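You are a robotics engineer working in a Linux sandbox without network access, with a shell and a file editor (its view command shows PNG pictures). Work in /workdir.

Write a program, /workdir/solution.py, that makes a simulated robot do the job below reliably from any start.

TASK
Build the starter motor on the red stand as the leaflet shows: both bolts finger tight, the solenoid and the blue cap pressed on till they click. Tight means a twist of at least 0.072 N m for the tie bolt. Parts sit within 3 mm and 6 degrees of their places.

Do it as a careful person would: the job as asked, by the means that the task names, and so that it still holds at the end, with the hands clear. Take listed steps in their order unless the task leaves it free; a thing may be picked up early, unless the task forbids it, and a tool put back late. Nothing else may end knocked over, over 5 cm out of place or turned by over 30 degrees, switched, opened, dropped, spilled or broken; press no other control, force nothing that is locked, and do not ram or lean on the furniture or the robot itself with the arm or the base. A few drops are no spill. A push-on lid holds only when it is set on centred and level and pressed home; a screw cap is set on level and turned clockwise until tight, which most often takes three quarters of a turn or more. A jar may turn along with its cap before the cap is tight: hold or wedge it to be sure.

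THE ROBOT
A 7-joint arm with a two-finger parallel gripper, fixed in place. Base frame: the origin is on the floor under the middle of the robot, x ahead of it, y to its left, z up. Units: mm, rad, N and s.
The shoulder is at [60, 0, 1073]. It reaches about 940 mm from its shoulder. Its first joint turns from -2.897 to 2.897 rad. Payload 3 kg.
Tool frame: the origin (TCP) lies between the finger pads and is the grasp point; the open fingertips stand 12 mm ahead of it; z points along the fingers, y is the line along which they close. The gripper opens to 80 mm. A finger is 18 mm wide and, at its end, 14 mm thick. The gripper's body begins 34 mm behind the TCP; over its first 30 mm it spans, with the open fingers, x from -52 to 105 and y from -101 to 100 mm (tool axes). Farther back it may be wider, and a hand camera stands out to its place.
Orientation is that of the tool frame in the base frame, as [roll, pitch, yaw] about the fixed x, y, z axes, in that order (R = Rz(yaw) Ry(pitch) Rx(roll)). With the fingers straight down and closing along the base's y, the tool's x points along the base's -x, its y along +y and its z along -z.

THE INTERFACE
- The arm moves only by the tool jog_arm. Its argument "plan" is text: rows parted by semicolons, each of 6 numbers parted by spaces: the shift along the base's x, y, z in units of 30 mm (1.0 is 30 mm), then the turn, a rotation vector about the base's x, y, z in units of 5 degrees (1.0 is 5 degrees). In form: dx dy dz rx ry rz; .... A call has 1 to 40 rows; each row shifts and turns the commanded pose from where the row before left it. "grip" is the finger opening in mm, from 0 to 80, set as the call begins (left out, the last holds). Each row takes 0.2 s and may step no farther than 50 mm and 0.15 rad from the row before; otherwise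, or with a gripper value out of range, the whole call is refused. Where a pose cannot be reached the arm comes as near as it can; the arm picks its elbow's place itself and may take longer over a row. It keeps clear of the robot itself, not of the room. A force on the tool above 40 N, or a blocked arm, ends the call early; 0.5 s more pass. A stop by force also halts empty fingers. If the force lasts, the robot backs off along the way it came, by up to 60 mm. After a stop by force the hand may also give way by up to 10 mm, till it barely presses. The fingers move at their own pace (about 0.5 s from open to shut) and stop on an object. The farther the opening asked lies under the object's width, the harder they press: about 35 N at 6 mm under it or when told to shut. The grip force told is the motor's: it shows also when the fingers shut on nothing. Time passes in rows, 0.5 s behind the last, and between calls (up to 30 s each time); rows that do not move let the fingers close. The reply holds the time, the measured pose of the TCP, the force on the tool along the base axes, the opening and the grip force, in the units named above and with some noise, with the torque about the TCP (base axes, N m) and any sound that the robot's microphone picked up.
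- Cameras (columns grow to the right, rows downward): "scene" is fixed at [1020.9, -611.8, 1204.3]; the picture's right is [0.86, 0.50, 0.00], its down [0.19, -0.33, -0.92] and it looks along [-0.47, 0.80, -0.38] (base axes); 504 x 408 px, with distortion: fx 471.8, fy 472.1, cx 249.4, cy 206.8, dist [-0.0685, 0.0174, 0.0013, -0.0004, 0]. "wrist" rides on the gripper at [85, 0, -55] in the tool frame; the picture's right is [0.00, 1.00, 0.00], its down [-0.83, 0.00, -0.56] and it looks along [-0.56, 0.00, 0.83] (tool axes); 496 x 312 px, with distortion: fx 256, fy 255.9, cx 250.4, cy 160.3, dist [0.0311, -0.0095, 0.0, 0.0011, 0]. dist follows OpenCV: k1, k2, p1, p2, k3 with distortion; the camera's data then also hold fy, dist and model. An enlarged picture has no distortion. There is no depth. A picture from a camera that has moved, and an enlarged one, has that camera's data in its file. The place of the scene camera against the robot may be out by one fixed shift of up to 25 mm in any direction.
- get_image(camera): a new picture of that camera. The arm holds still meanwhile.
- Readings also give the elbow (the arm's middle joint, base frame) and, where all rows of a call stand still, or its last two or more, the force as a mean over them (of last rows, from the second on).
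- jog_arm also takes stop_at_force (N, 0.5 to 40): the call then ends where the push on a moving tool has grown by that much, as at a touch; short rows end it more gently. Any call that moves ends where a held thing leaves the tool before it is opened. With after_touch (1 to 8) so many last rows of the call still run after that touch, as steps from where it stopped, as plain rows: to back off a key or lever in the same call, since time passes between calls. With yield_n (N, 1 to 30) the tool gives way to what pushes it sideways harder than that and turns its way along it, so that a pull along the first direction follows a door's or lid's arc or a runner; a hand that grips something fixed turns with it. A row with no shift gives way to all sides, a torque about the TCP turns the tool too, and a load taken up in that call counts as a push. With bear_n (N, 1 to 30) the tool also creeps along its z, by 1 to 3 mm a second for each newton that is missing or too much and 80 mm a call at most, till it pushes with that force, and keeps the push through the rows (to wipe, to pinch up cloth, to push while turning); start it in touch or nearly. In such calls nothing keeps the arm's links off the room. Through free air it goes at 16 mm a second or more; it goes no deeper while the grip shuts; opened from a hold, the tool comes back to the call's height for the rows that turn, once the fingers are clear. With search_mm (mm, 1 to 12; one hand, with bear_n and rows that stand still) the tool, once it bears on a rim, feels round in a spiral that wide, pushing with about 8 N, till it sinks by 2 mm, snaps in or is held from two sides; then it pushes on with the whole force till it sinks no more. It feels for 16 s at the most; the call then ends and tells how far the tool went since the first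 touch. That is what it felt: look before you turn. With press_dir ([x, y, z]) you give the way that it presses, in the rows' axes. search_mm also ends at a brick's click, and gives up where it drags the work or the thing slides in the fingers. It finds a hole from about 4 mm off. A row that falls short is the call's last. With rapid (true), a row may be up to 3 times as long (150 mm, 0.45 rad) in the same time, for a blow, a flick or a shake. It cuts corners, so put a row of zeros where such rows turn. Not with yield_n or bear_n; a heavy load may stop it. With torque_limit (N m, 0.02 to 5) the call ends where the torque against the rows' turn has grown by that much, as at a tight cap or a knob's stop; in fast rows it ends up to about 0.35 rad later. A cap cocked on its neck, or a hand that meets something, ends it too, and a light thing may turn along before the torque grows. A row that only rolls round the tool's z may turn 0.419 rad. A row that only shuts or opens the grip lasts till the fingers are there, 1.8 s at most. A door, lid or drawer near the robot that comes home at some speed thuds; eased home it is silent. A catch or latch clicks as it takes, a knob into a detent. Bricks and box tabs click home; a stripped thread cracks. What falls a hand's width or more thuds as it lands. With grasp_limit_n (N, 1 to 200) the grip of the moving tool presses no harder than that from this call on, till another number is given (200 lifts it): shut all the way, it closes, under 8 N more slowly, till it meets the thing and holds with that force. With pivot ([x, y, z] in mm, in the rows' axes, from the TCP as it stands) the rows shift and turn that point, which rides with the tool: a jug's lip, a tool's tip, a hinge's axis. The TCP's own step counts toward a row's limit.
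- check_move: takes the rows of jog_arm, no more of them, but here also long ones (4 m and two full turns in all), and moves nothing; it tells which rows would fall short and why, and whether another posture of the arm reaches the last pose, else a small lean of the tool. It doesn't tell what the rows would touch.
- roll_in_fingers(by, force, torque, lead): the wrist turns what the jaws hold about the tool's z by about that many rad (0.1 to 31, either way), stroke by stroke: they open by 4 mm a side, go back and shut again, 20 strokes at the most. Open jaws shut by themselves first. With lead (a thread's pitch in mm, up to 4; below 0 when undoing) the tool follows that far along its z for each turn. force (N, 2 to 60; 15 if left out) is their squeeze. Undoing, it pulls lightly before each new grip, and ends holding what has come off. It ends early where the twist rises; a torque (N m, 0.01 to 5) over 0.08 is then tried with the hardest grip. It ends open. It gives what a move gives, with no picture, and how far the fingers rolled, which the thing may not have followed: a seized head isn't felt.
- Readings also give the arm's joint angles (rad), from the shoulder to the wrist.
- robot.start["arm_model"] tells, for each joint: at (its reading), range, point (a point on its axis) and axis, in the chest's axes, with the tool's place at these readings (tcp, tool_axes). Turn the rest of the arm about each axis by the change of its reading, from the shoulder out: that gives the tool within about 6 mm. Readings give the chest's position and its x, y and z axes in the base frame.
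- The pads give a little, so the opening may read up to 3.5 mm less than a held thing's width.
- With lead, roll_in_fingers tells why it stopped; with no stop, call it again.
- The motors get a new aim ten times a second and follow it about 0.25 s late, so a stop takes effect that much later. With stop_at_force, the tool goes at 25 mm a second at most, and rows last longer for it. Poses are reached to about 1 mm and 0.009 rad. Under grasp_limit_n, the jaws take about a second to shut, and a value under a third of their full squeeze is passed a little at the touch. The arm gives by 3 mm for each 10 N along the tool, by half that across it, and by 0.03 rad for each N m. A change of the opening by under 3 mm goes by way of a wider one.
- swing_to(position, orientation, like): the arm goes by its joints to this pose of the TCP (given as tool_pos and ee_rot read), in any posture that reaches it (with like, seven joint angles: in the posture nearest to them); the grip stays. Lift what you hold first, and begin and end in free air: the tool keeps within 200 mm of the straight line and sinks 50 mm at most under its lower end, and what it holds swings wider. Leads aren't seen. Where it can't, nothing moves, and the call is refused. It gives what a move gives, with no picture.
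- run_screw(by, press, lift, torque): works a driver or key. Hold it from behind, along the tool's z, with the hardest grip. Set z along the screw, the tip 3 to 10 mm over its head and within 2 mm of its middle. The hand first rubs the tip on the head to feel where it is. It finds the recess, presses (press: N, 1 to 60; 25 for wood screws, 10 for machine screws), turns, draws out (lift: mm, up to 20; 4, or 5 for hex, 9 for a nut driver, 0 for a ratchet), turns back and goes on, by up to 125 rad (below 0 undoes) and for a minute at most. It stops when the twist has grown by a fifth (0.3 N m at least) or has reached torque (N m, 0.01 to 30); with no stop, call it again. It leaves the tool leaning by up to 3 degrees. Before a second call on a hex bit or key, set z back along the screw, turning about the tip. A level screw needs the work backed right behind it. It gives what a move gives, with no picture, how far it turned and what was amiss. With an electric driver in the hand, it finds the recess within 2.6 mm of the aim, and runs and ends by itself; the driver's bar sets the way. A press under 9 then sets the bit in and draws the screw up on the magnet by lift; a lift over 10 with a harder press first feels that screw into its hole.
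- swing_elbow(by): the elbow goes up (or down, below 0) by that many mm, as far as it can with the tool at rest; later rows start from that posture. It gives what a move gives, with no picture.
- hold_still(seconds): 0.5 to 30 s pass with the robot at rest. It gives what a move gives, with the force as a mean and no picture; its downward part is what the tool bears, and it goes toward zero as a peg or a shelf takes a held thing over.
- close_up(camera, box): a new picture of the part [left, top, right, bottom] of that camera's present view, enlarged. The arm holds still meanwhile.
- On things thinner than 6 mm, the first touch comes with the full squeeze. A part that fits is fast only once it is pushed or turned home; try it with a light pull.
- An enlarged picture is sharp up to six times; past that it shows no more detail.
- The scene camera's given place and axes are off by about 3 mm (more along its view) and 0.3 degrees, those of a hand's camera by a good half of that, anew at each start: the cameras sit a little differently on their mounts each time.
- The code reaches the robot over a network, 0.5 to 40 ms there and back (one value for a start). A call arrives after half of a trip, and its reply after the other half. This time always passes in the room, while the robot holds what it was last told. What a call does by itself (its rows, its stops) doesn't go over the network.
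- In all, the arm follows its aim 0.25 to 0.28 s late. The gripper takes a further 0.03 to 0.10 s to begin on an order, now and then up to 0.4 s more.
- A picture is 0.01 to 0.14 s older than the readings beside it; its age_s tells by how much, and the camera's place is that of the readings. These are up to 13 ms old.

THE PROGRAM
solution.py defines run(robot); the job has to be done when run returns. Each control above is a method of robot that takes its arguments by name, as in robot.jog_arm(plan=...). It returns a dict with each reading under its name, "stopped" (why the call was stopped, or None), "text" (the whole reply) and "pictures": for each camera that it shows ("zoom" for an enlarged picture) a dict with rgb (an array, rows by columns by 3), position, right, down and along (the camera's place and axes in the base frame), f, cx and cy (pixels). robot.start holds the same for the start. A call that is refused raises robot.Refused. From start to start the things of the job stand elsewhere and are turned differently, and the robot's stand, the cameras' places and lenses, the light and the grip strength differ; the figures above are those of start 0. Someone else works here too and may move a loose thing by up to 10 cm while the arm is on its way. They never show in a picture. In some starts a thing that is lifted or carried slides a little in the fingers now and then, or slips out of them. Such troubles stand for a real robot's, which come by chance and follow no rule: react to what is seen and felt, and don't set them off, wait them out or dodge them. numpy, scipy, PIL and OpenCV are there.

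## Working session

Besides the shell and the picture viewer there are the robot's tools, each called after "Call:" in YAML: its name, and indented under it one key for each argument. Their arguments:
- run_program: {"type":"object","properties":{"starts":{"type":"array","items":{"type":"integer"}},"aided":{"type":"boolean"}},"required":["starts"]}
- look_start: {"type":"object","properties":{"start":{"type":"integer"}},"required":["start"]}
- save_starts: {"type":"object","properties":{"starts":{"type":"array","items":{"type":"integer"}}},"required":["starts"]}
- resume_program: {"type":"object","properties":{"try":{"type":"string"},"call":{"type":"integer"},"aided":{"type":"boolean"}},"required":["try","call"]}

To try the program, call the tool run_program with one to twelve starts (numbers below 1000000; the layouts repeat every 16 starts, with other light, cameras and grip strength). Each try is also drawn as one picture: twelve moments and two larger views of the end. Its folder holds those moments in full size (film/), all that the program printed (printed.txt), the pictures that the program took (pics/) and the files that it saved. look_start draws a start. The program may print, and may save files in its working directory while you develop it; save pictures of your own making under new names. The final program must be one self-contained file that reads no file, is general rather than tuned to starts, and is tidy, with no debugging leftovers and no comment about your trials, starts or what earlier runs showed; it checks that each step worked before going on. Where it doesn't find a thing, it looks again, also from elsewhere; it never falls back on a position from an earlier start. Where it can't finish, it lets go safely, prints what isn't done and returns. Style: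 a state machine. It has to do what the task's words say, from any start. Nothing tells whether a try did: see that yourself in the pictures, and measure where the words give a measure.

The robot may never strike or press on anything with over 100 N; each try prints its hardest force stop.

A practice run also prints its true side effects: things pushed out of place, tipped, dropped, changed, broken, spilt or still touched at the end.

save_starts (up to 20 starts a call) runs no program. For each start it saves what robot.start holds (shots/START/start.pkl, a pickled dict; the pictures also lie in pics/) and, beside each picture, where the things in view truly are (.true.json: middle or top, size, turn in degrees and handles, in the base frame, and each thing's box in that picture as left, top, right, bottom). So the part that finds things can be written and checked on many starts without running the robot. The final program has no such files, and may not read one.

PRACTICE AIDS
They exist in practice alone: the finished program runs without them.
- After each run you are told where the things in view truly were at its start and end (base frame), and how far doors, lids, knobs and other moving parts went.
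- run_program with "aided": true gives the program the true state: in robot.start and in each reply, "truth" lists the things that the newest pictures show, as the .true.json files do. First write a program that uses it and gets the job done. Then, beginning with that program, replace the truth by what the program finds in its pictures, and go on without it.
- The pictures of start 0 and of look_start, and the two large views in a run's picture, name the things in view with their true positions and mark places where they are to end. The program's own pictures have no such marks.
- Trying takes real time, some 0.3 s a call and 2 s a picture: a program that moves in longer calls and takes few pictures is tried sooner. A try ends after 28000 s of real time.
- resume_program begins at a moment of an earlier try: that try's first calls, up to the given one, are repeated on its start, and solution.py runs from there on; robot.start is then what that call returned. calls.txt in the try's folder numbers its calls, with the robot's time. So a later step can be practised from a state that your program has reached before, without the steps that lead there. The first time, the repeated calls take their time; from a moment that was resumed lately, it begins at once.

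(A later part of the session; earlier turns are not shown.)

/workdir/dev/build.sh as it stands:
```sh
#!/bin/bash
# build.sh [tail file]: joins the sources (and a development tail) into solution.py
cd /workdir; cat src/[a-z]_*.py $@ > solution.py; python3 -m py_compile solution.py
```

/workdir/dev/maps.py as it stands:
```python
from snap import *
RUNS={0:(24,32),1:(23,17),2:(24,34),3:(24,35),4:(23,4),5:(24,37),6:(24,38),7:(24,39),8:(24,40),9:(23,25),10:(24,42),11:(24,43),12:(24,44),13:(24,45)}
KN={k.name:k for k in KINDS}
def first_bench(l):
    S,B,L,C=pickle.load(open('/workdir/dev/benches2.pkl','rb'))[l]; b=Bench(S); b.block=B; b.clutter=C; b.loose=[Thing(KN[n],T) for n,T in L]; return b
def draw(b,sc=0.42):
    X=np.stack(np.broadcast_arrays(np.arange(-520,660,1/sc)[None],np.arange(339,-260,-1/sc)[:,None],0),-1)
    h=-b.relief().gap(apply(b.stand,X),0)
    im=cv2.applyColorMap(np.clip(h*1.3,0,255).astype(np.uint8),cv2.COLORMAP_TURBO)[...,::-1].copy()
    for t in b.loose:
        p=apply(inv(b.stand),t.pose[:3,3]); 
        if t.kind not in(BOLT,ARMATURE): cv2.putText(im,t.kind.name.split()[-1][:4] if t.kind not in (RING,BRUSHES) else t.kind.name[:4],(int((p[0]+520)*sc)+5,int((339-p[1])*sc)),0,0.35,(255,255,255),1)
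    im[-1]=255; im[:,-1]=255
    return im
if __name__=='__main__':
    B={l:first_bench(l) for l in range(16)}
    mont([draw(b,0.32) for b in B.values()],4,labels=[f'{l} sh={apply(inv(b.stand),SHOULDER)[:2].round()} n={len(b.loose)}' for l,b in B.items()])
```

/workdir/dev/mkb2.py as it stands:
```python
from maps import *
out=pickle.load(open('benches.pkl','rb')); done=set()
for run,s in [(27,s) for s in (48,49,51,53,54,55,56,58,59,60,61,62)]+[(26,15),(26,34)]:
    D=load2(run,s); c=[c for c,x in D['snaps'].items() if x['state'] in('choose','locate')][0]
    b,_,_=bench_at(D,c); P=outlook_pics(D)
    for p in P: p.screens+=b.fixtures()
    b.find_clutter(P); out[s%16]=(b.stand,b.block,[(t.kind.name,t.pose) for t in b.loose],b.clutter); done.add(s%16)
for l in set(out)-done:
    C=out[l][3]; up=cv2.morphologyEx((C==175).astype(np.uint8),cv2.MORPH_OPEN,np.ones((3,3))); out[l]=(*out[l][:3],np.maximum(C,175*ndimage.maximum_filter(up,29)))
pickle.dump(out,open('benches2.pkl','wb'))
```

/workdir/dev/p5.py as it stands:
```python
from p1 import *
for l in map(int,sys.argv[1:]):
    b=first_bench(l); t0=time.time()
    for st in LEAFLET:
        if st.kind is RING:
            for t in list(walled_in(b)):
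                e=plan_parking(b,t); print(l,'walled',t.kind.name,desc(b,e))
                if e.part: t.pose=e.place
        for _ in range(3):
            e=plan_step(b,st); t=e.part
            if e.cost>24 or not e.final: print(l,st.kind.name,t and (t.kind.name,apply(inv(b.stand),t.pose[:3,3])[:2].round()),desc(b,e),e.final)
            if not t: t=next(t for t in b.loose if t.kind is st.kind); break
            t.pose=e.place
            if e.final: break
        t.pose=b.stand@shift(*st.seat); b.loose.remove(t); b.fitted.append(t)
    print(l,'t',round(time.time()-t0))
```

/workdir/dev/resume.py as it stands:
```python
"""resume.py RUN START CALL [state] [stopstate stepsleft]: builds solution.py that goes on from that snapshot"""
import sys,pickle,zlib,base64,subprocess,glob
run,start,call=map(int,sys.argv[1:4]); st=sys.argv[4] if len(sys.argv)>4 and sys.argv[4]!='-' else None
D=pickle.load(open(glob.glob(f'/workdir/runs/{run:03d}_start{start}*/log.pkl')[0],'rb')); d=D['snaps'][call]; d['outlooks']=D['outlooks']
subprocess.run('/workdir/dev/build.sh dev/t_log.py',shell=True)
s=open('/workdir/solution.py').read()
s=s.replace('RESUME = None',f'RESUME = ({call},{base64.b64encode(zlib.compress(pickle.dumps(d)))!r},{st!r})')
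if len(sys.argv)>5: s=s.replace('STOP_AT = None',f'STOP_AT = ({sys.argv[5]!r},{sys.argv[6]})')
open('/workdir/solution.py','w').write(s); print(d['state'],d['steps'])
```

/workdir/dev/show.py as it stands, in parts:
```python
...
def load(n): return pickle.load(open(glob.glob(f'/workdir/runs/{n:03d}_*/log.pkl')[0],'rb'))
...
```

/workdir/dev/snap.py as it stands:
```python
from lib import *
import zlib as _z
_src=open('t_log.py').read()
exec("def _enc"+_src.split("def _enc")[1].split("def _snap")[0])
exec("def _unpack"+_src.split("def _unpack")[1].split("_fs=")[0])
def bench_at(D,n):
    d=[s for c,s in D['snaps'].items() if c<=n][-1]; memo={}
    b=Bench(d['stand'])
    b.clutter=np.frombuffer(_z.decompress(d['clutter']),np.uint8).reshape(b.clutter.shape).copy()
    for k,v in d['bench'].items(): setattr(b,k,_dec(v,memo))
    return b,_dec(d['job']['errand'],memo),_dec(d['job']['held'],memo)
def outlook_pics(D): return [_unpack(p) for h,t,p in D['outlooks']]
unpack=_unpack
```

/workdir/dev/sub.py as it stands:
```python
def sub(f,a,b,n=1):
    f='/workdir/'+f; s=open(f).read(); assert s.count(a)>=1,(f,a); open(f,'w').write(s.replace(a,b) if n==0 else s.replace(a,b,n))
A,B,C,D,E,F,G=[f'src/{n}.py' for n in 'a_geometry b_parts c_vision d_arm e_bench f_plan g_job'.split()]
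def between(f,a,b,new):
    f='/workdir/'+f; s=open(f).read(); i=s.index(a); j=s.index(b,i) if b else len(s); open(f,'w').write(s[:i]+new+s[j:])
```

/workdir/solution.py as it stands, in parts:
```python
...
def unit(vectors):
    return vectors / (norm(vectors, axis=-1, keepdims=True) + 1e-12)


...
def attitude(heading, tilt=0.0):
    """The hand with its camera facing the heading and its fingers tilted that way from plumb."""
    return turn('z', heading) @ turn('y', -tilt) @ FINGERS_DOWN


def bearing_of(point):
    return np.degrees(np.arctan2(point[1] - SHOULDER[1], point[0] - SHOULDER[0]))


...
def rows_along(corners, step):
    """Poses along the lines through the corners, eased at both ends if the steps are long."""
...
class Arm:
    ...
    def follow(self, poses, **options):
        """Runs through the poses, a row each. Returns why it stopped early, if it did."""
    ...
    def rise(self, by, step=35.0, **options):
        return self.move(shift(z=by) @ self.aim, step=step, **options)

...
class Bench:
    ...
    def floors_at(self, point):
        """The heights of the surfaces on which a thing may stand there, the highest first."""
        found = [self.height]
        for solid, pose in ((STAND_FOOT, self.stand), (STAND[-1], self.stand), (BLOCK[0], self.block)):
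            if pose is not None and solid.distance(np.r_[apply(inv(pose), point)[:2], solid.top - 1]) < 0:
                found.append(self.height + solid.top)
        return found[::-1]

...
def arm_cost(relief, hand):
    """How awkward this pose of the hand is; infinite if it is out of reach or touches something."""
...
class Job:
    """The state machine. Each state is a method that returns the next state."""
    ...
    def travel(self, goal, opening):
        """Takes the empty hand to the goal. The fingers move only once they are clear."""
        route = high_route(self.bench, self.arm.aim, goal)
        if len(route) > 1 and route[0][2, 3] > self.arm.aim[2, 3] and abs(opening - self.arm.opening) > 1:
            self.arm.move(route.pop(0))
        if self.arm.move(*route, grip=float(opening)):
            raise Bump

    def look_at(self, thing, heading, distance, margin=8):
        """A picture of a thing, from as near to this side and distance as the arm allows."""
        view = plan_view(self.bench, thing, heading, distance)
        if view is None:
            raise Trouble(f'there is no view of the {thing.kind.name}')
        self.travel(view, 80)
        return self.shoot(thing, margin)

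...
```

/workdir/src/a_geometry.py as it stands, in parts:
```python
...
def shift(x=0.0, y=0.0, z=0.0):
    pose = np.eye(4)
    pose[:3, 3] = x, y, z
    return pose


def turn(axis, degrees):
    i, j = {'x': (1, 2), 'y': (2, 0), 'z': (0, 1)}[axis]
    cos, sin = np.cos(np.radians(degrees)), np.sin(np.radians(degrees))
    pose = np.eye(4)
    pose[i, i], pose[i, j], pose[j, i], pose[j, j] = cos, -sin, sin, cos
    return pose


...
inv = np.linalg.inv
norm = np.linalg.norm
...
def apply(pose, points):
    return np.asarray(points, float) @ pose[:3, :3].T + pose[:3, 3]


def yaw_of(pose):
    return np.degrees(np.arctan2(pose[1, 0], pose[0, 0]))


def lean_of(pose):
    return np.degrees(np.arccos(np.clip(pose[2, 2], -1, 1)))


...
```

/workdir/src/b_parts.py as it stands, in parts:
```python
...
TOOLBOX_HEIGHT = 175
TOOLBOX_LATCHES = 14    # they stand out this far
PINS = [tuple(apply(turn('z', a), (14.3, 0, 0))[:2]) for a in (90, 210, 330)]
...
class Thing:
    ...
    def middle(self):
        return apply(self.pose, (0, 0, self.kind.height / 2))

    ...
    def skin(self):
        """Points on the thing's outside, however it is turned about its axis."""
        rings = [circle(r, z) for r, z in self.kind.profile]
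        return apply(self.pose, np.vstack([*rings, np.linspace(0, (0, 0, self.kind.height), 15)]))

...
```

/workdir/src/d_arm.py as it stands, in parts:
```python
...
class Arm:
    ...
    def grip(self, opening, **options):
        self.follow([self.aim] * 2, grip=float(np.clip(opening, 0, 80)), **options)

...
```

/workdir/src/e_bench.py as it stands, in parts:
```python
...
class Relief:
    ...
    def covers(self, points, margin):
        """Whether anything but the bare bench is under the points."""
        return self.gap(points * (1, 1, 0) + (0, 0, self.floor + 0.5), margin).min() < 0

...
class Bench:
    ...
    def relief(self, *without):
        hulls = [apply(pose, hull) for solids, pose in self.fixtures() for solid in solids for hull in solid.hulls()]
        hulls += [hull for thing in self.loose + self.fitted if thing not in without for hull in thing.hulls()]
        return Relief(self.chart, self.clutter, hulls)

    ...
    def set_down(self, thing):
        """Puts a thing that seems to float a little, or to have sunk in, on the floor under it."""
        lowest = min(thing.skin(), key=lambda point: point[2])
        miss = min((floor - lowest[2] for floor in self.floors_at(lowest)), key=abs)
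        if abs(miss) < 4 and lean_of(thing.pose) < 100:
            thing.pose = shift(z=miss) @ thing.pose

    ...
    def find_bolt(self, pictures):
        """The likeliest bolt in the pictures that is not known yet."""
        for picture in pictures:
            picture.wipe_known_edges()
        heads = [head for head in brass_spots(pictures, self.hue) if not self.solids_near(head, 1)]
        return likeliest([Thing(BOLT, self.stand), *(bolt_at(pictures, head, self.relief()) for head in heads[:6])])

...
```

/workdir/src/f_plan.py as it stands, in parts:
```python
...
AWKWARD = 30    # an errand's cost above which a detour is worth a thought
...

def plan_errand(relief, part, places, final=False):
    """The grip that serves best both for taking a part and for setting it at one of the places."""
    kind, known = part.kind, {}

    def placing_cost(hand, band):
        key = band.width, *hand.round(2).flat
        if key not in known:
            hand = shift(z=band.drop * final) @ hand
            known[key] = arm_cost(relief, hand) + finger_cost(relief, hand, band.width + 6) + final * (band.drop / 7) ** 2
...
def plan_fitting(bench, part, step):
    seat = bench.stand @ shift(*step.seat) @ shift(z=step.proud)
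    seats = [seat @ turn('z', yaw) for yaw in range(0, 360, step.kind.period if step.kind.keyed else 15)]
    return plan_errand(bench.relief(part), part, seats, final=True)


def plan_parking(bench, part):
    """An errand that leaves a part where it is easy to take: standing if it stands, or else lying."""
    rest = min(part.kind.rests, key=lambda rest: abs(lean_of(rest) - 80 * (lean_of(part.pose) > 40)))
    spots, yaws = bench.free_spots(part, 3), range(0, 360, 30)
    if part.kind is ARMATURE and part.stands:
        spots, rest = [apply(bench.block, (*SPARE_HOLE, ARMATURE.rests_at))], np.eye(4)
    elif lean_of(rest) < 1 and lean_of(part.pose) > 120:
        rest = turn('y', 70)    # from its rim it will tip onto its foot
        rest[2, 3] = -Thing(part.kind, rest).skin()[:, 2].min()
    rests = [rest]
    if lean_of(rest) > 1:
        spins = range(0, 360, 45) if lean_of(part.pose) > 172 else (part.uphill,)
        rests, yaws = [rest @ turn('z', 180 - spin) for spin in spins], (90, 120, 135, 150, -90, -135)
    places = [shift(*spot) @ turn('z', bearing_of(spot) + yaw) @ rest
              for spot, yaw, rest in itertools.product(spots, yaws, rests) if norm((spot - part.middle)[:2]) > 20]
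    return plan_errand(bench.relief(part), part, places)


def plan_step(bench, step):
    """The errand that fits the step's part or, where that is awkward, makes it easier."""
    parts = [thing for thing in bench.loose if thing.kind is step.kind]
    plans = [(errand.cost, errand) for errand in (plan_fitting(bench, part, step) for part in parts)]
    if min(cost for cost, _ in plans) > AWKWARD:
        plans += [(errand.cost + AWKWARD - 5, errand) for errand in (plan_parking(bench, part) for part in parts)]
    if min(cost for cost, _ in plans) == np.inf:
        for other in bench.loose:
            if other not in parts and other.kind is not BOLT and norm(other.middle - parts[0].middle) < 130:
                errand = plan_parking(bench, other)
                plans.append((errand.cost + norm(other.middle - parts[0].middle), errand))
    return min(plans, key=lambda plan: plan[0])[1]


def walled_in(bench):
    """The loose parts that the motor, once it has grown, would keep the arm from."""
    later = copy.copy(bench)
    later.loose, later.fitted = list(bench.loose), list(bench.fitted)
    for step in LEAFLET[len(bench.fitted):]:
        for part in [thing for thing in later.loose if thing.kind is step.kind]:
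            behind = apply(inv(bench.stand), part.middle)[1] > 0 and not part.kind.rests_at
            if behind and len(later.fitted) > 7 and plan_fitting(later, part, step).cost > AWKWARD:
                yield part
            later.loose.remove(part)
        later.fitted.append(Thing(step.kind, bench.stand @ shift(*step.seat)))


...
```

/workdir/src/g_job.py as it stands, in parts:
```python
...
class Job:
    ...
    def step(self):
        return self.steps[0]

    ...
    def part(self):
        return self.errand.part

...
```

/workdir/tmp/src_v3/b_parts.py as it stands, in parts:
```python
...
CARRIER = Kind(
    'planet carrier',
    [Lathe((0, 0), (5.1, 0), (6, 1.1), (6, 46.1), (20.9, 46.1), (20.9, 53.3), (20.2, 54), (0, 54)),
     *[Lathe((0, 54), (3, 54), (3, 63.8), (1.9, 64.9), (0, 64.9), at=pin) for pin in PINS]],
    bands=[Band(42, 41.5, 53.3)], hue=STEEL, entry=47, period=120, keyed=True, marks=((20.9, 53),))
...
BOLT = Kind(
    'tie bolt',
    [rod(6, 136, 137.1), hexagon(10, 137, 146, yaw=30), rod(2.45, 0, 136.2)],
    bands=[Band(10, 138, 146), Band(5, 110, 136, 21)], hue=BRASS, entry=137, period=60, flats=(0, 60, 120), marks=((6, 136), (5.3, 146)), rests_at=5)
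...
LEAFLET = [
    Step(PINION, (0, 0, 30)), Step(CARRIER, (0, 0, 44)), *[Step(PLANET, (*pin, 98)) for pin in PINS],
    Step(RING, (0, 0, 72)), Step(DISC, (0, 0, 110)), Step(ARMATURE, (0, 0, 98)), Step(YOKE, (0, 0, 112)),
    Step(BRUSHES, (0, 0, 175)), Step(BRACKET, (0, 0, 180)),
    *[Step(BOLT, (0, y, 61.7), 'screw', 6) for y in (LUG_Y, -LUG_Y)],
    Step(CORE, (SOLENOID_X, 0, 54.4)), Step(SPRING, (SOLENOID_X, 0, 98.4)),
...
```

```bash
cd /workdir/dev; python3 - <<'E'
from sub import *
sub(B,'TOOLBOX_LATCHES = 14 ','TOOLBOX_LATCHES = 8  ')
between(F,"def plan_step","def walled_in",'''def plan_moving(bench, parts, step):
    """The errand that fits one of the parts or, where that is awkward, parks it."""
    errands = [plan_fitting(bench, part, step) for part in parts]
    if cheapest(errands).cost > AWKWARD:
        errands += [plan_parking(bench, part) for part in parts]
    return cheapest(errands)


def plan_step(bench, step):
    """The next errand of a step. It may be to clear another part out of the way."""
    parts = [thing for thing in bench.loose if thing.kind is step.kind]
    errand, cleared = plan_moving(bench, parts, step), copy.copy(bench)
    if errand.cost > 2 * AWKWARD:
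        others = [thing for thing in bench.loose if thing.kind not in (BOLT, step.kind) and thing.top > parts[0].middle[2]
                  and norm((thing.middle - parts[0].middle)[:2]) < 50 + thing.top - bench.height]
        for group in (*itertools.combinations(others, 1), others) if others else ():
            cleared.loose = [thing for thing in bench.loose if thing not in group]
            if plan_moving(cleared, parts, step).cost < errand.cost - AWKWARD:
                if (clearing := cheapest(plan_parking(bench, other) for other in group)).part:
                    return clearing
    return errand


''')
sub(F,"    return plan_errand(bench.relief(part), part, places)\n","    errand = plan_errand(bench.relief(part), part, places)\n    return replace(errand, cost=errand.cost + AWKWARD - 5)\n")
sub(F,"def plan_errand(",'''def cheapest(errands):
    return min(errands, key=lambda errand: errand.cost)


def plan_errand(''')
E
python3 mkb2.py; (python3 p5.py 2 5 10 > ../tmp/o1 2>&1 & python3 p5.py 12 14 > ../tmp/o2 2>&1; wait); cat ../tmp/o1 ../tmp/o2
cat > p6.py <<'E'
from p1 import *
rng=np.random.default_rng(int(sys.argv[1])); N=int(sys.argv[2]); idx=list(map(int,sys.argv[3:]))
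def at_step(l,i):
    b=first_bench(l)
    for st in LEAFLET[:i]:
        t=next(t for t in b.loose if t.kind is st.kind); t.pose=b.stand@shift(*st.seat); b.loose.remove(t); b.fitted.append(t)
    return b
for i in idx:
  st=LEAFLET[i]; k=st.kind
  for rest in [r for r in k.rests if lean_of(r)>1]:
    for _ in range(N):
        l=rng.integers(16); b=at_step(l,i); t=next(t for t in b.loose if t.kind is k); p0=t.pose[:3,3].copy(); R=b.relief(t)
        while True:
            p=p0+(b.stand[:3,3]-p0)*rng.random()+rng.normal(size=3)*60; p[2]=b.height
            t.pose=shift(*p)@turn('z',rng.random()*360)@rest@turn('z',rng.random()*360 if k is not CARRIER else 30)
            if not R.covers(t.skin(),0): break
        out=f'{k.name} L{l} lean {lean_of(rest):.0f} at {apply(inv(b.stand),t.middle)[:2].round()} dir {yaw_of(inv(b.stand)@t.pose@turn("y",-90)):.0f}:'; t0=time.time()
        for _ in range(4):
            e=plan_step(b,st)
            if not e.part: out+=' NONE'; break
            out+=f' [{"fit" if e.final else "park "+e.part.kind.name[-5:]} c{e.cost:.0f} w{e.band.width} z{e.grip[2,3]:.0f} {180-lean_of(e.part.pose@e.grip):.0f}>{180-lean_of(e.place@e.grip):.0f}]'
            e.part.pose=e.place
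            if e.final or abs(lean_of(e.place)-70)<.1: break
        print(out,round(time.time()-t0),flush=True)
E
(timeout 400 python3 p6.py 1 5 0 1 7 > ../tmp/o1 2>&1 & timeout 400 python3 p6.py 2 6 11 13 14 > ../tmp/o2 2>&1; wait); cat ../tmp/o1 ../tmp/o2
```

```text
2 pinion drive ('pinion drive', array([-322.,  126.])) c=37 tilt=25 hd=-13 roll=6 aside=0 z=67 op=14 True
2 planet gear ('planet gear', array([-415.,   79.])) c=34 tilt=-30 hd=190 roll=0 aside=0 z=20 op=14 True
2 solenoid core ('solenoid core', array([ 38., 113.])) c=25 tilt=35 hd=102 roll=0 aside=0 z=47 op=14 True
2 t 17
5 planet gear ('armature', array([-285.,   64.])) c=29 tilt=-0 hd=33 roll=0 aside=0 z=90 op=14 False
5 planet gear ('planet gear', array([-285.,  182.])) c=65 tilt=5 hd=-44 roll=6 aside=-24 z=21 op=62 True
5 t 34
10 planet gear ('planet gear', array([-210.,  139.])) c=35 tilt=-0 hd=132 roll=6 aside=0 z=17 op=14 True
10 t 13
12 planet gear ('planet gear', array([-214.,  141.])) c=31 tilt=-0 hd=153 roll=0 aside=24 z=17 op=62 True
12 walled solenoid can c=27 tilt=-0 hd=37 roll=0 aside=0 z=49 op=14
12 t 15
14 planet gear ('armature', array([-285.,   64.])) c=29 tilt=-0 hd=30 roll=0 aside=0 z=90 op=14 False
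14 planet gear ('planet gear', array([-296.,  141.])) c=40 tilt=-0 hd=-28 roll=0 aside=-24 z=17 op=62 True
14 t 20
pinion drive L7 lean 180 at [ -99. -149.] dir 8: [park drive c41 w38 z27 60>30] [park drive c31 w38 z25 5>5] [fit c21 w24 z65 25>65] 10
pinion drive L8 lean 180 at [-233. -165.] dir 90: [park drive c40 w38 z27 60>30] [park drive c29 w38 z25 0>0] [park drive c29 w38 z25 0>0] [fit c17 w24 z67 40>50] 17
pinion drive L11 lean 180 at [ -92. -121.] dir -13: [park drive c41 w38 z27 60>30] [fit c17 w24 z67 45>45] 6
pinion drive L8 lean 180 at [-125.  -82.] dir 90: [park rrier c28 w42 z54 0>0] [park drive c55 w38 z26 30>60] [fit c28 w24 z67 35>55] 12
pinion drive L9 lean 180 at [-42.  96.] dir 127: NONE 1
pinion drive L9 lean 90 at [-100.   81.] dir 109: NONE 2
pinion drive L8 lean 90 at [-214.  -58.] dir -180: NONE 4
pinion drive L0 lean 90 at [-147.  141.] dir -42: NONE 1
pinion drive L13 lean 90 at [163. 153.] dir -124: [fit c27 w24 z65 25>65] 2
pinion drive L10 lean 90 at [  -0. -195.] dir 102: [fit c24 w24 z67 35>55] 4
planet carrier L12 lean 72 at [ -58. -170.] dir -108: [fit c16 w42 z55 12>60] 2
planet carrier L2 lean 72 at [  10. -110.] dir -160: [fit c20 w42 z56 52>20] 0
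planet carrier L11 lean 72 at [-11. 134.] dir 123: [park rrier c32 w42 z52 8>8] [fit c25 w42 z55 12>60] 2
planet carrier L10 lean 72 at [-94.  58.] dir 53: NONE 1
planet carrier L9 lean 72 at [-152. -263.] dir 167: [fit c12 w42 z56 32>40] 0
planet carrier L13 lean 180 at [ -2. 102.] dir 17: NONE 1
planet carrier L7 lean 180 at [-85.  12.] dir 8: NONE 0
planet carrier L15 lean 180 at [   5. -112.] dir 92: NONE 0
planet carrier L14 lean 180 at [ -11. -100.] dir 74: NONE 1
planet carrier L3 lean 180 at [ -29. -132.] dir 135: NONE 0
planet carrier L8 lean 136 at [-148. -149.] dir 32: [park rrier c53 w42 z51 41>23] [fit c20 w42 z55 12>60] 1
planet carrier L2 lean 136 at [-101.  -91.] dir 157: [park rrier c55 w42 z52 31>33] [fit c11 w42 z56 22>50] 1
planet carrier L13 lean 136 at [153.   7.] dir -121: NONE 1
planet carrier L8 lean 136 at [-91. -41.] dir -108: [park rrier c59 w42 z52 16>48] [fit c23 w42 z55 12>60] 1
planet carrier L6 lean 136 at [175.   4.] dir -142: [park rrier c61 w42 z52 6>58] [fit c22 w42 z55 12>60] 2
armature L12 lean 90 at [-89. 125.] dir -75: [park ature c57 w42 z49 20>20] [fit c18 w42 z49 10>80] 4
armature L3 lean 90 at [-112. -112.] dir -177: [fit c23 w42 z49 10>80] 3
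armature L13 lean 90 at [ -61. -132.] dir 118: [fit c22 w42 z49 10>80] 3
armature L14 lean 90 at [   2. -128.] dir 138: [fit c26 w42 z49 10>80] 3
armature L13 lean 90 at [-256.  122.] dir -159: NONE 1
tie bolt L13 lean 89 at [-75. -76.] dir -53: [fit c4 w10 z150 0>0] 3
tie bolt L4 lean 89 at [-160.   95.] dir -36: [fit c4 w10 z150 0>0] 0
tie bolt L14 lean 89 at [-87.  64.] dir -84: [fit c4 w10 z150 0>0] 0
tie bolt L14 lean 89 at [-85. -84.] dir 126: [fit c4 w10 z150 0>0] 0
tie bolt L8 lean 89 at [-130.  -59.] dir -115: [fit c4 w10 z150 0>0] 0
tie bolt L7 lean 89 at [-132.  100.] dir -30: [fit c4 w10 z150 0>0] 0
solenoid core L13 lean 90 at [155.  11.] dir -113: [park  core c40 w22 z7 40>40] [park  core c27 w22 z5 0>0] [fit c18 w22 z39 20>70] 8
solenoid core L15 lean 90 at [320. 128.] dir 91: [park  core c29 w22 z5 0>0] [fit c26 w22 z45 20>70] 5
solenoid core L13 lean 90 at [163. -59.] dir 88: [park  core c35 w22 z6 15>15] [park  core c29 w22 z5 0>0] [fit c23 w22 z45 20>70] 8
solenoid core L10 lean 90 at [159. -93.] dir 6: [fit c16 w22 z41 40>50] 3
solenoid core L14 lean 90 at [ 106. -180.] dir -4: [fit c17 w22 z41 40>50] 3
solenoid core L2 lean 90 at [-23. 112.] dir -81: NONE 1
return spring L0 lean 90 at [-13.  98.] dir -58: NONE 1
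return spring L2 lean 90 at [-129.   49.] dir 147: NONE 0
return spring L2 lean 90 at [-81. -85.] dir 69: [park pring c41 w12 z13 20>20] [fit c19 w12 z22 20>70] 2
return spring L14 lean 90 at [-96.  79.] dir -46: NONE 0
return spring L2 lean 90 at [-134. -105.] dir 138: [fit c25 w12 z20 10>80] 1
return spring L3 lean 90 at [-155.  -60.] dir 145: [park pring c56 w12 z12 15>15] [fit c20 w12 z22 20>70] 2
```

```bash
cd /workdir/dev; python3 - <<'E'
import pickle
D=pickle.load(open('/workdir/runs/027_start56/log.pkl','rb')); print([(c,s['state']) for c,s in D['snaps'].items() if c>335])
E
python3 resume.py 27 56 357 rake_test; python3 - <<'E'
s=open('/workdir/solution.py').read()
s+='''
def rake_test(s):
    b,arm=s.bench,s.arm; part=s.part
    b.loose.remove(part); b.loose.append(part)
    P=[s.look_at(part,bearing_of(part.middle)+a,225,30) for a in (-30,70,170)]
    b.loose.remove(part); f=b.find_bolt(P); part.pose=f.pose; b.loose.append(part); b.set_down(part)
    print(f.score,f.middle,part.middle,lean_of(f.pose))
    e=plan_moving(b,[part],s.step); print(e.cost,e.final)
    R=b.relief(part); spot=apply(part.pose,(0,0,141))+(0,0,5); d=unit(part.pose[:3,2]*(1,1,0)+0.35*b.stand[:3,1])
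    hand=min((shift(*spot)@attitude(h)@shift(z=-12) for h in range(0,360,15)),key=lambda h:arm_cost(R,h)+arm_cost(R,shift(*60*d)@h))
    print(arm_cost(R,hand),d)
    s.travel(shift(z=15)@hand,0); arm.rise(-20,step=1.2,stop_at_force=4)
    arm.follow(rows_along((arm.aim,shift(*60*d)@arm.aim),4),bear_n=5,press_dir=[0,0,-1])
    arm.rise(30,step=6)
    P=[s.look_at(part,bearing_of(part.middle)+a,225,70) for a in (-30,70,170)]
    b.loose.remove(part); f=b.find_bolt(P); print(f.score,f.middle,lean_of(f.pose))
Job.rake_test=rake_test
'''
open('/workdir/solution.py','w').write(s)
E
```

```text
[(339, 'carry'), (340, 'lose'), (342, 'examine'), (352, 'examine'), (357, 'locate'), (360, 'approach'), (362, 'take'), (366, 'carry'), (367, 'check_grip'), (368, 'insert'), (374, 'release'), (376, 'inspect'), (380, 'run_down'), (389, 'run_down'), (399, 'let_go')]
locate 6
```

Call:
resume_program:
  try: "027_start56"
  call: 357

```text
start 56: the program ran to its end; ended at 839 s after 19 calls; force stops 0; side effects: none; picture: runs/028_start56/film.png
truly, at the start (base frame, mm): pinion drive middle [142.0, 587.0, 770.0], turned -55.0 degrees; planet carrier middle [191.0, 519.0, 772.0], turned -180.0 degrees; planet gear middle [27.0, 607.0, 746.0], turned 88.0 degrees; planet gear middle [80.0, 610.0, 746.0], turned 119.0 degrees; ring gear middle [264.0, 429.0, 762.0], turned -102.0 degrees; bearing disc middle [532.0, 404.0, 746.0], turned 50.0 degrees; rewound armature middle [229.0, 752.0, 822.0], turned -45.0 degrees; field yoke middle [640.0, 422.0, 774.0], turned 35.0 degrees; brush ring middle [612.0, 192.0, 748.0], turned -175.0 degrees; rear bracket middle [480.0, 593.0, 754.0], turned -179.0 degrees; solenoid core middle [534.0, 225.0, 768.0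], turned 92.0 degrees; return spring middle [255.0, 681.0, 802.0], turned -53.0 degrees; tie bolt middle [270.0, 714.0, 818.0], turned -45.0 degrees; tie bolt middle [303.0, 680.0, 818.0], turned -45.0 degrees; solenoid can middle [697.0, 319.0, 781.0], turned 108.0 degrees; dust cap middle [578.0, 325.0, 747.0], turned -167.0 degrees
truly, at the end (base frame, mm): ring gear middle [385.0, 505.0, 835.0], turned -72.0 degrees; field yoke middle [385.0, 506.0, 886.0], turned 49.0 degrees; rear bracket middle [385.0, 505.0, 935.0], turned -45.0 degrees; solenoid core middle [534.0, 225.0, 768.0], turned 92.0 degrees; return spring middle [255.0, 681.0, 802.0], turned -53.0 degrees; tie bolt middle [268.0, 712.0, 818.0], turned -47.0 degrees; tie bolt middle [494.0, 550.0, 745.0], turned 15.0 degrees; solenoid can middle [697.0, 319.0, 781.0], turned 108.0 degrees; dust cap middle [578.0, 325.0, 747.0], turned -167.0 degrees; tool box lid middle [321.0, 1021.0, 907.0], turned to -0.0 degrees (shut 0.0, open 105.0); tool box middle [322.0, 1022.0, 801.0], turned -43.0 degrees; leaflet middle [625.0, 716.0, 873.0], turned -48.0 degrees
truly, parts that move: tool box lid turns from 0 (shut) to 105 (open) degrees: -0 at the start, -0 to -0 on the way, -0 at the end
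0.5019040740257689 [269.2937866  714.51591233 815.52635133] [269.2937866  714.51591233 812.6122061 ] 0.912170130855609
3.647057618499467 True
0.002014755466045319 [ 7.33195424e-01  6.80017993e-01 -6.85948396e-11]
0.3193765517459847 [269.10871849 714.60924028 821.73192275] 4.355808020627899
Stopped at the tie bolt: None.
Not done: tie bolt, tie bolt, solenoid core, return spring, solenoid can, blue cap
```

```bash
cd /workdir; sed -i 's/b,arm=s.bench,s.arm; part=s.part$/b,arm=s.bench,s.arm; part=next(t for t in b.loose if not t.stands)/' solution.py; cd dev; python3 - <<'E'
from sub import *
sub(E,"        miss = min((floor - lowest[2] for floor in self.floors_at(lowest)), key=abs)\n","        miss = self.floors_at(lowest)[0] - lowest[2]\n")
E
```

```text
(no output)
```

Call:
resume_program:
  try: "027_start56"
  call: 357

```text
start 56: the program ran to its end; ended at 1026 s after 58 calls; force stops 0; side effects: none; picture: runs/029_start56/film.png
truly, at the start (base frame, mm): pinion drive middle [142.0, 587.0, 770.0], turned -55.0 degrees; planet carrier middle [191.0, 519.0, 772.0], turned -180.0 degrees; planet gear middle [27.0, 607.0, 746.0], turned 88.0 degrees; planet gear middle [80.0, 610.0, 746.0], turned 119.0 degrees; ring gear middle [264.0, 429.0, 762.0], turned -102.0 degrees; bearing disc middle [532.0, 404.0, 746.0], turned 50.0 degrees; rewound armature middle [229.0, 752.0, 822.0], turned -45.0 degrees; field yoke middle [640.0, 422.0, 774.0], turned 35.0 degrees; brush ring middle [612.0, 192.0, 748.0], turned -175.0 degrees; rear bracket middle [480.0, 593.0, 754.0], turned -179.0 degrees; solenoid core middle [534.0, 225.0, 768.0], turned 92.0 degrees; return spring middle [255.0, 681.0, 802.0], turned -53.0 degrees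; tie bolt middle [270.0, 714.0, 818.0], turned -45.0 degrees; tie bolt middle [303.0, 680.0, 818.0], turned -45.0 degrees; solenoid can middle [697.0, 319.0, 781.0], turned 108.0 degrees; dust cap middle [578.0, 325.0, 747.0], turned -167.0 degrees
truly, at the end (base frame, mm): ring gear middle [385.0, 505.0, 835.0], turned -72.0 degrees; rewound armature middle [385.0, 505.0, 893.0], turned -74.0 degrees; field yoke middle [385.0, 506.0, 886.0], turned 49.0 degrees; rear bracket middle [385.0, 505.0, 935.0], turned -45.0 degrees; solenoid core middle [534.0, 225.0, 768.0], turned 92.0 degrees; return spring middle [255.0, 681.0, 802.0], turned -53.0 degrees; tie bolt middle [412.0, 532.0, 876.0], turned -67.0 degrees; tie bolt middle [494.0, 550.0, 745.0], turned 15.0 degrees; solenoid can middle [697.0, 319.0, 781.0], turned 108.0 degrees; dust cap middle [578.0, 325.0, 747.0], turned -167.0 degrees; leaflet middle [625.0, 716.0, 873.0], turned -48.0 degrees
truly, parts that move: tool box lid turns from 0 (shut) to 105 (open) degrees: -0 at the start, -0 to -0 on the way, -0 at the end
0.6426764130431284 [492.895815   549.65597134 742.6692833 ] [492.895815   549.65597134 745.98231601] 86.89341474604272
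inf False
inf [ 5.96033470e-01 -8.02959589e-01 -2.78185466e-11]
Stopped at the tie bolt: the hand cannot get at the part.
Not done: tie bolt, solenoid core, return spring, solenoid can, blue cap
```

```bash
cd /workdir; grep '#' runs/029_start56/log.txt | cut -c1-200
```

```text
    #358 hold_still 1 {'seconds': 0.5} t=785.0 p=[501.4, 466.4, 978.2] F=[1.3, -0.2, 0.0] w=80.2 g=0.2 
    #360 jog_arm 28 {'grip': 80.0} t=791.3 p=[499.9, 520.1, 890.9] F=[0.3, -0.3, 0.1] w=80.2 g=0.0 
    #362 jog_arm 33 {'grip': 80.0} t=798.5 p=[504.4, 520.4, 892.1] F=[1.0, 0.6, 0.1] w=80.2 g=0.0 
    #364 jog_arm 20 {'grip': 80.0} t=803.1 p=[504.8, 524.8, 891.1] F=[0.3, -1.2, -0.5] w=80.2 g=0.0 
    #366 jog_arm 8 {} t=813.4 p=[504.5, 525.3, 935.6] F=[-0.5, 0.3, 0.6] w=80.2 g=0.0 
    #367 jog_arm 40 {'grip': 0.0} t=822.0 p=[512.1, 484.9, 935.7] F=[0.0, -0.6, 0.1] w=0.0 g=17.6 
    #368 jog_arm 1 {'grip': 0.0} t=822.7 p=[512.2, 484.8, 935.7] F=[-0.1, -0.1, 0.8] w=0.0 g=17.7 
    #369 jog_arm 34 {'grip': 0.0, 'stop_at_force': 8} t=826.1 p=[513.0, 484.6, 878.0] F=[0.3, -0.2, -0.5] w=0.0 g=17.4 stopped in row 14: TOUCH
    #370 jog_arm 9 {} t=828.5 p=[512.3, 485.0, 917.8] F=[0.3, -0.2, 0.4] w=0.0 g=17.5 
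    #371 jog_arm 4 {} t=830.1 p=[512.2, 485.0, 922.0] F=[0.4, 1.1, 0.4] w=0.0 g=18.0 
    #372 jog_arm 23 {'grip': 80.0} t=835.2 p=[261.2, 732.4, 980.1] F=[-0.1, 0.3, 0.7] w=80.0 g=0.2 
    #374 jog_arm 9 {'grip': 24.0} t=837.9 p=[270.5, 714.9, 917.8] F=[-1.3, 0.3, -0.5] w=24.1 g=0.0 
    #376 jog_arm 4 {} t=839.3 p=[271.2, 715.4, 907.9] F=[-0.1, -0.4, -0.7] w=24.1 g=0.1 
    #377 jog_arm 4 {} t=840.6 p=[271.4, 714.1, 907.5] F=[1.0, 0.0, 0.0] w=24.1 g=0.0 
    #378 jog_arm 8 {'stop_at_force': 5} t=842.7 p=[271.6, 714.5, 893.6] F=[-0.6, 1.1, 0.1] w=24.1 g=0.1 
    #379 jog_arm 2 {'grip': 0.0} t=843.9 p=[271.6, 714.5, 893.6] F=[0.3, 0.0, 0.0] w=11.3 g=24.6 
    #380 jog_arm 12 {} t=846.8 p=[273.2, 715.8, 943.8] F=[-0.3, 0.4, 0.3] w=11.3 g=24.6 
    #381 jog_arm 29 {} t=853.6 p=[411.3, 532.7, 1101.2] F=[1.0, 0.3, -0.1] w=11.3 g=24.4 
    #382 jog_arm 4 {} t=855.0 p=[411.2, 533.0, 1095.1] F=[0.2, -1.5, -0.3] w=11.3 g=24.7 
    #384 jog_arm 4 {} t=856.5 p=[411.3, 533.0, 1092.8] F=[0.0, -0.3, -1.0] w=11.3 g=25.0 
    #385 jog_arm 4 {} t=857.8 p=[411.3, 531.9, 1093.0] F=[-1.1, 0.0, -1.2] w=11.3 g=25.0 
    #386 jog_arm 40 {'stop_at_force': 8} t=866.3 p=[411.6, 531.9, 990.9] F=[0.4, -0.6, -0.1] w=11.3 g=24.7 
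    #387 jog_arm 20 {'stop_at_force': 8} t=870.3 p=[411.7, 531.9, 956.9] F=[0.7, -0.3, 0.1] w=11.3 g=24.9 stopped in row 17: TOUCH
    #388 jog_arm 2 {'grip': 16.0} t=871.5 p=[411.6, 531.9, 956.9] F=[0.9, -0.1, -0.4] w=15.7 g=0.0 
    #389 jog_arm 8 {} t=873.6 p=[411.4, 531.8, 980.3] F=[0.0, -0.5, 0.4] w=15.7 g=0.1 
    #391 jog_arm 4 {} t=875.0 p=[411.9, 531.8, 984.6] F=[0.4, 0.0, -0.5] w=15.7 g=0.0 
    #392 jog_arm 15 {'grip': 80.0} t=878.5 p=[394.9, 555.8, 1016.1] F=[0.5, -0.3, -0.8] w=80.1 g=0.0 
    #394 jog_arm 15 {'grip': 18.0} t=882.5 p=[411.2, 530.8, 971.9] F=[1.3, 0.5, 0.0] w=17.9 g=0.0 
    #395 jog_arm 8 {'stop_at_force': 5} t=884.6 p=[411.0, 531.5, 956.6] F=[-0.8, 0.1, -0.7] w=17.9 g=0.1 
    #396 jog_arm 4 {} t=885.9 p=[411.0, 531.5, 956.7] F=[-0.1, -0.7, -0.8] w=17.9 g=0.0 
    #397 roll_in_fingers 1 {'by': 25.132741228718345, 'force': 20, 'torque': 0.08, 'lead': 1.0} t=945.2 p=[412.1, 531.4, 955.1] F=[0.5, -0.1, -0.8] w=20.6 g=0.0 fingers rolled: 17.802 | strokes: 7
    #398 jog_arm 7 {} t=947.1 p=[411.6, 531.5, 972.4] F=[0.5, 0.1, -0.4] w=20.6 g=0.0 
    #399 jog_arm 16 {} t=950.9 p=[411.9, 531.1, 972.8] F=[0.3, -0.1, -0.3] w=20.6 g=0.1 
    #401 jog_arm 4 {} t=952.3 p=[412.4, 531.3, 984.1] F=[0.0, 0.2, -0.2] w=20.6 g=0.2 
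    #402 jog_arm 15 {'grip': 80.0} t=955.8 p=[393.9, 555.3, 1016.0] F=[0.0, 0.5, 1.0] w=80.3 g=0.0 
    #404 jog_arm 16 {'grip': 18.0} t=960.6 p=[411.0, 531.8, 969.1] F=[-0.3, -0.4, -0.4] w=18.4 g=0.0 
    #405 jog_arm 8 {'stop_at_force': 5} t=962.8 p=[411.0, 531.9, 954.4] F=[0.0, -0.5, -0.8] w=18.4 g=0.0 
    #406 jog_arm 4 {} t=964.1 p=[411.0, 531.9, 954.4] F=[-0.3, -0.3, -0.6] w=18.4 g=0.1 
    #407 roll_in_fingers 1 {'by': 13.508300322626624, 'force': 20, 'torque': 0.08, 'lead': 1.0} t=1012.8 p=[412.3, 532.0, 953.4] F=[0.6, 0.0, 0.0] w=16.3 g=0.0 fingers rolled: 13.509 | strokes: 6
    #408 jog_arm 7 {} t=1014.7 p=[412.3, 531.9, 971.4] F=[-1.0, -0.5, -0.5] w=16.3 g=0.0 
    #409 jog_arm 8 {} t=1016.9 p=[412.6, 532.0, 971.1] F=[0.8, 0.5, 0.6] w=16.3 g=0.1 
    #411 jog_arm 4 {} t=1018.2 p=[412.3, 532.2, 981.9] F=[-0.1, -0.1, 0.1] w=16.3 g=0.1 
    #412 jog_arm 15 {'grip': 80.0} t=1021.8 p=[394.2, 556.0, 1013.1] F=[-0.9, -0.1, 0.3] w=79.5 g=0.0 
    #414 jog_arm 2 {'grip': 80.0} t=1023.9 p=[394.2, 556.0, 1013.1] F=[-0.4, -0.1, -0.5] w=79.5 g=0.0 
    #415 jog_arm 9 {} t=1026.2 p=[394.2, 556.0, 1070.4] F=[-0.7, 0.3, 0.3] w=79.5 g=0.0 
```

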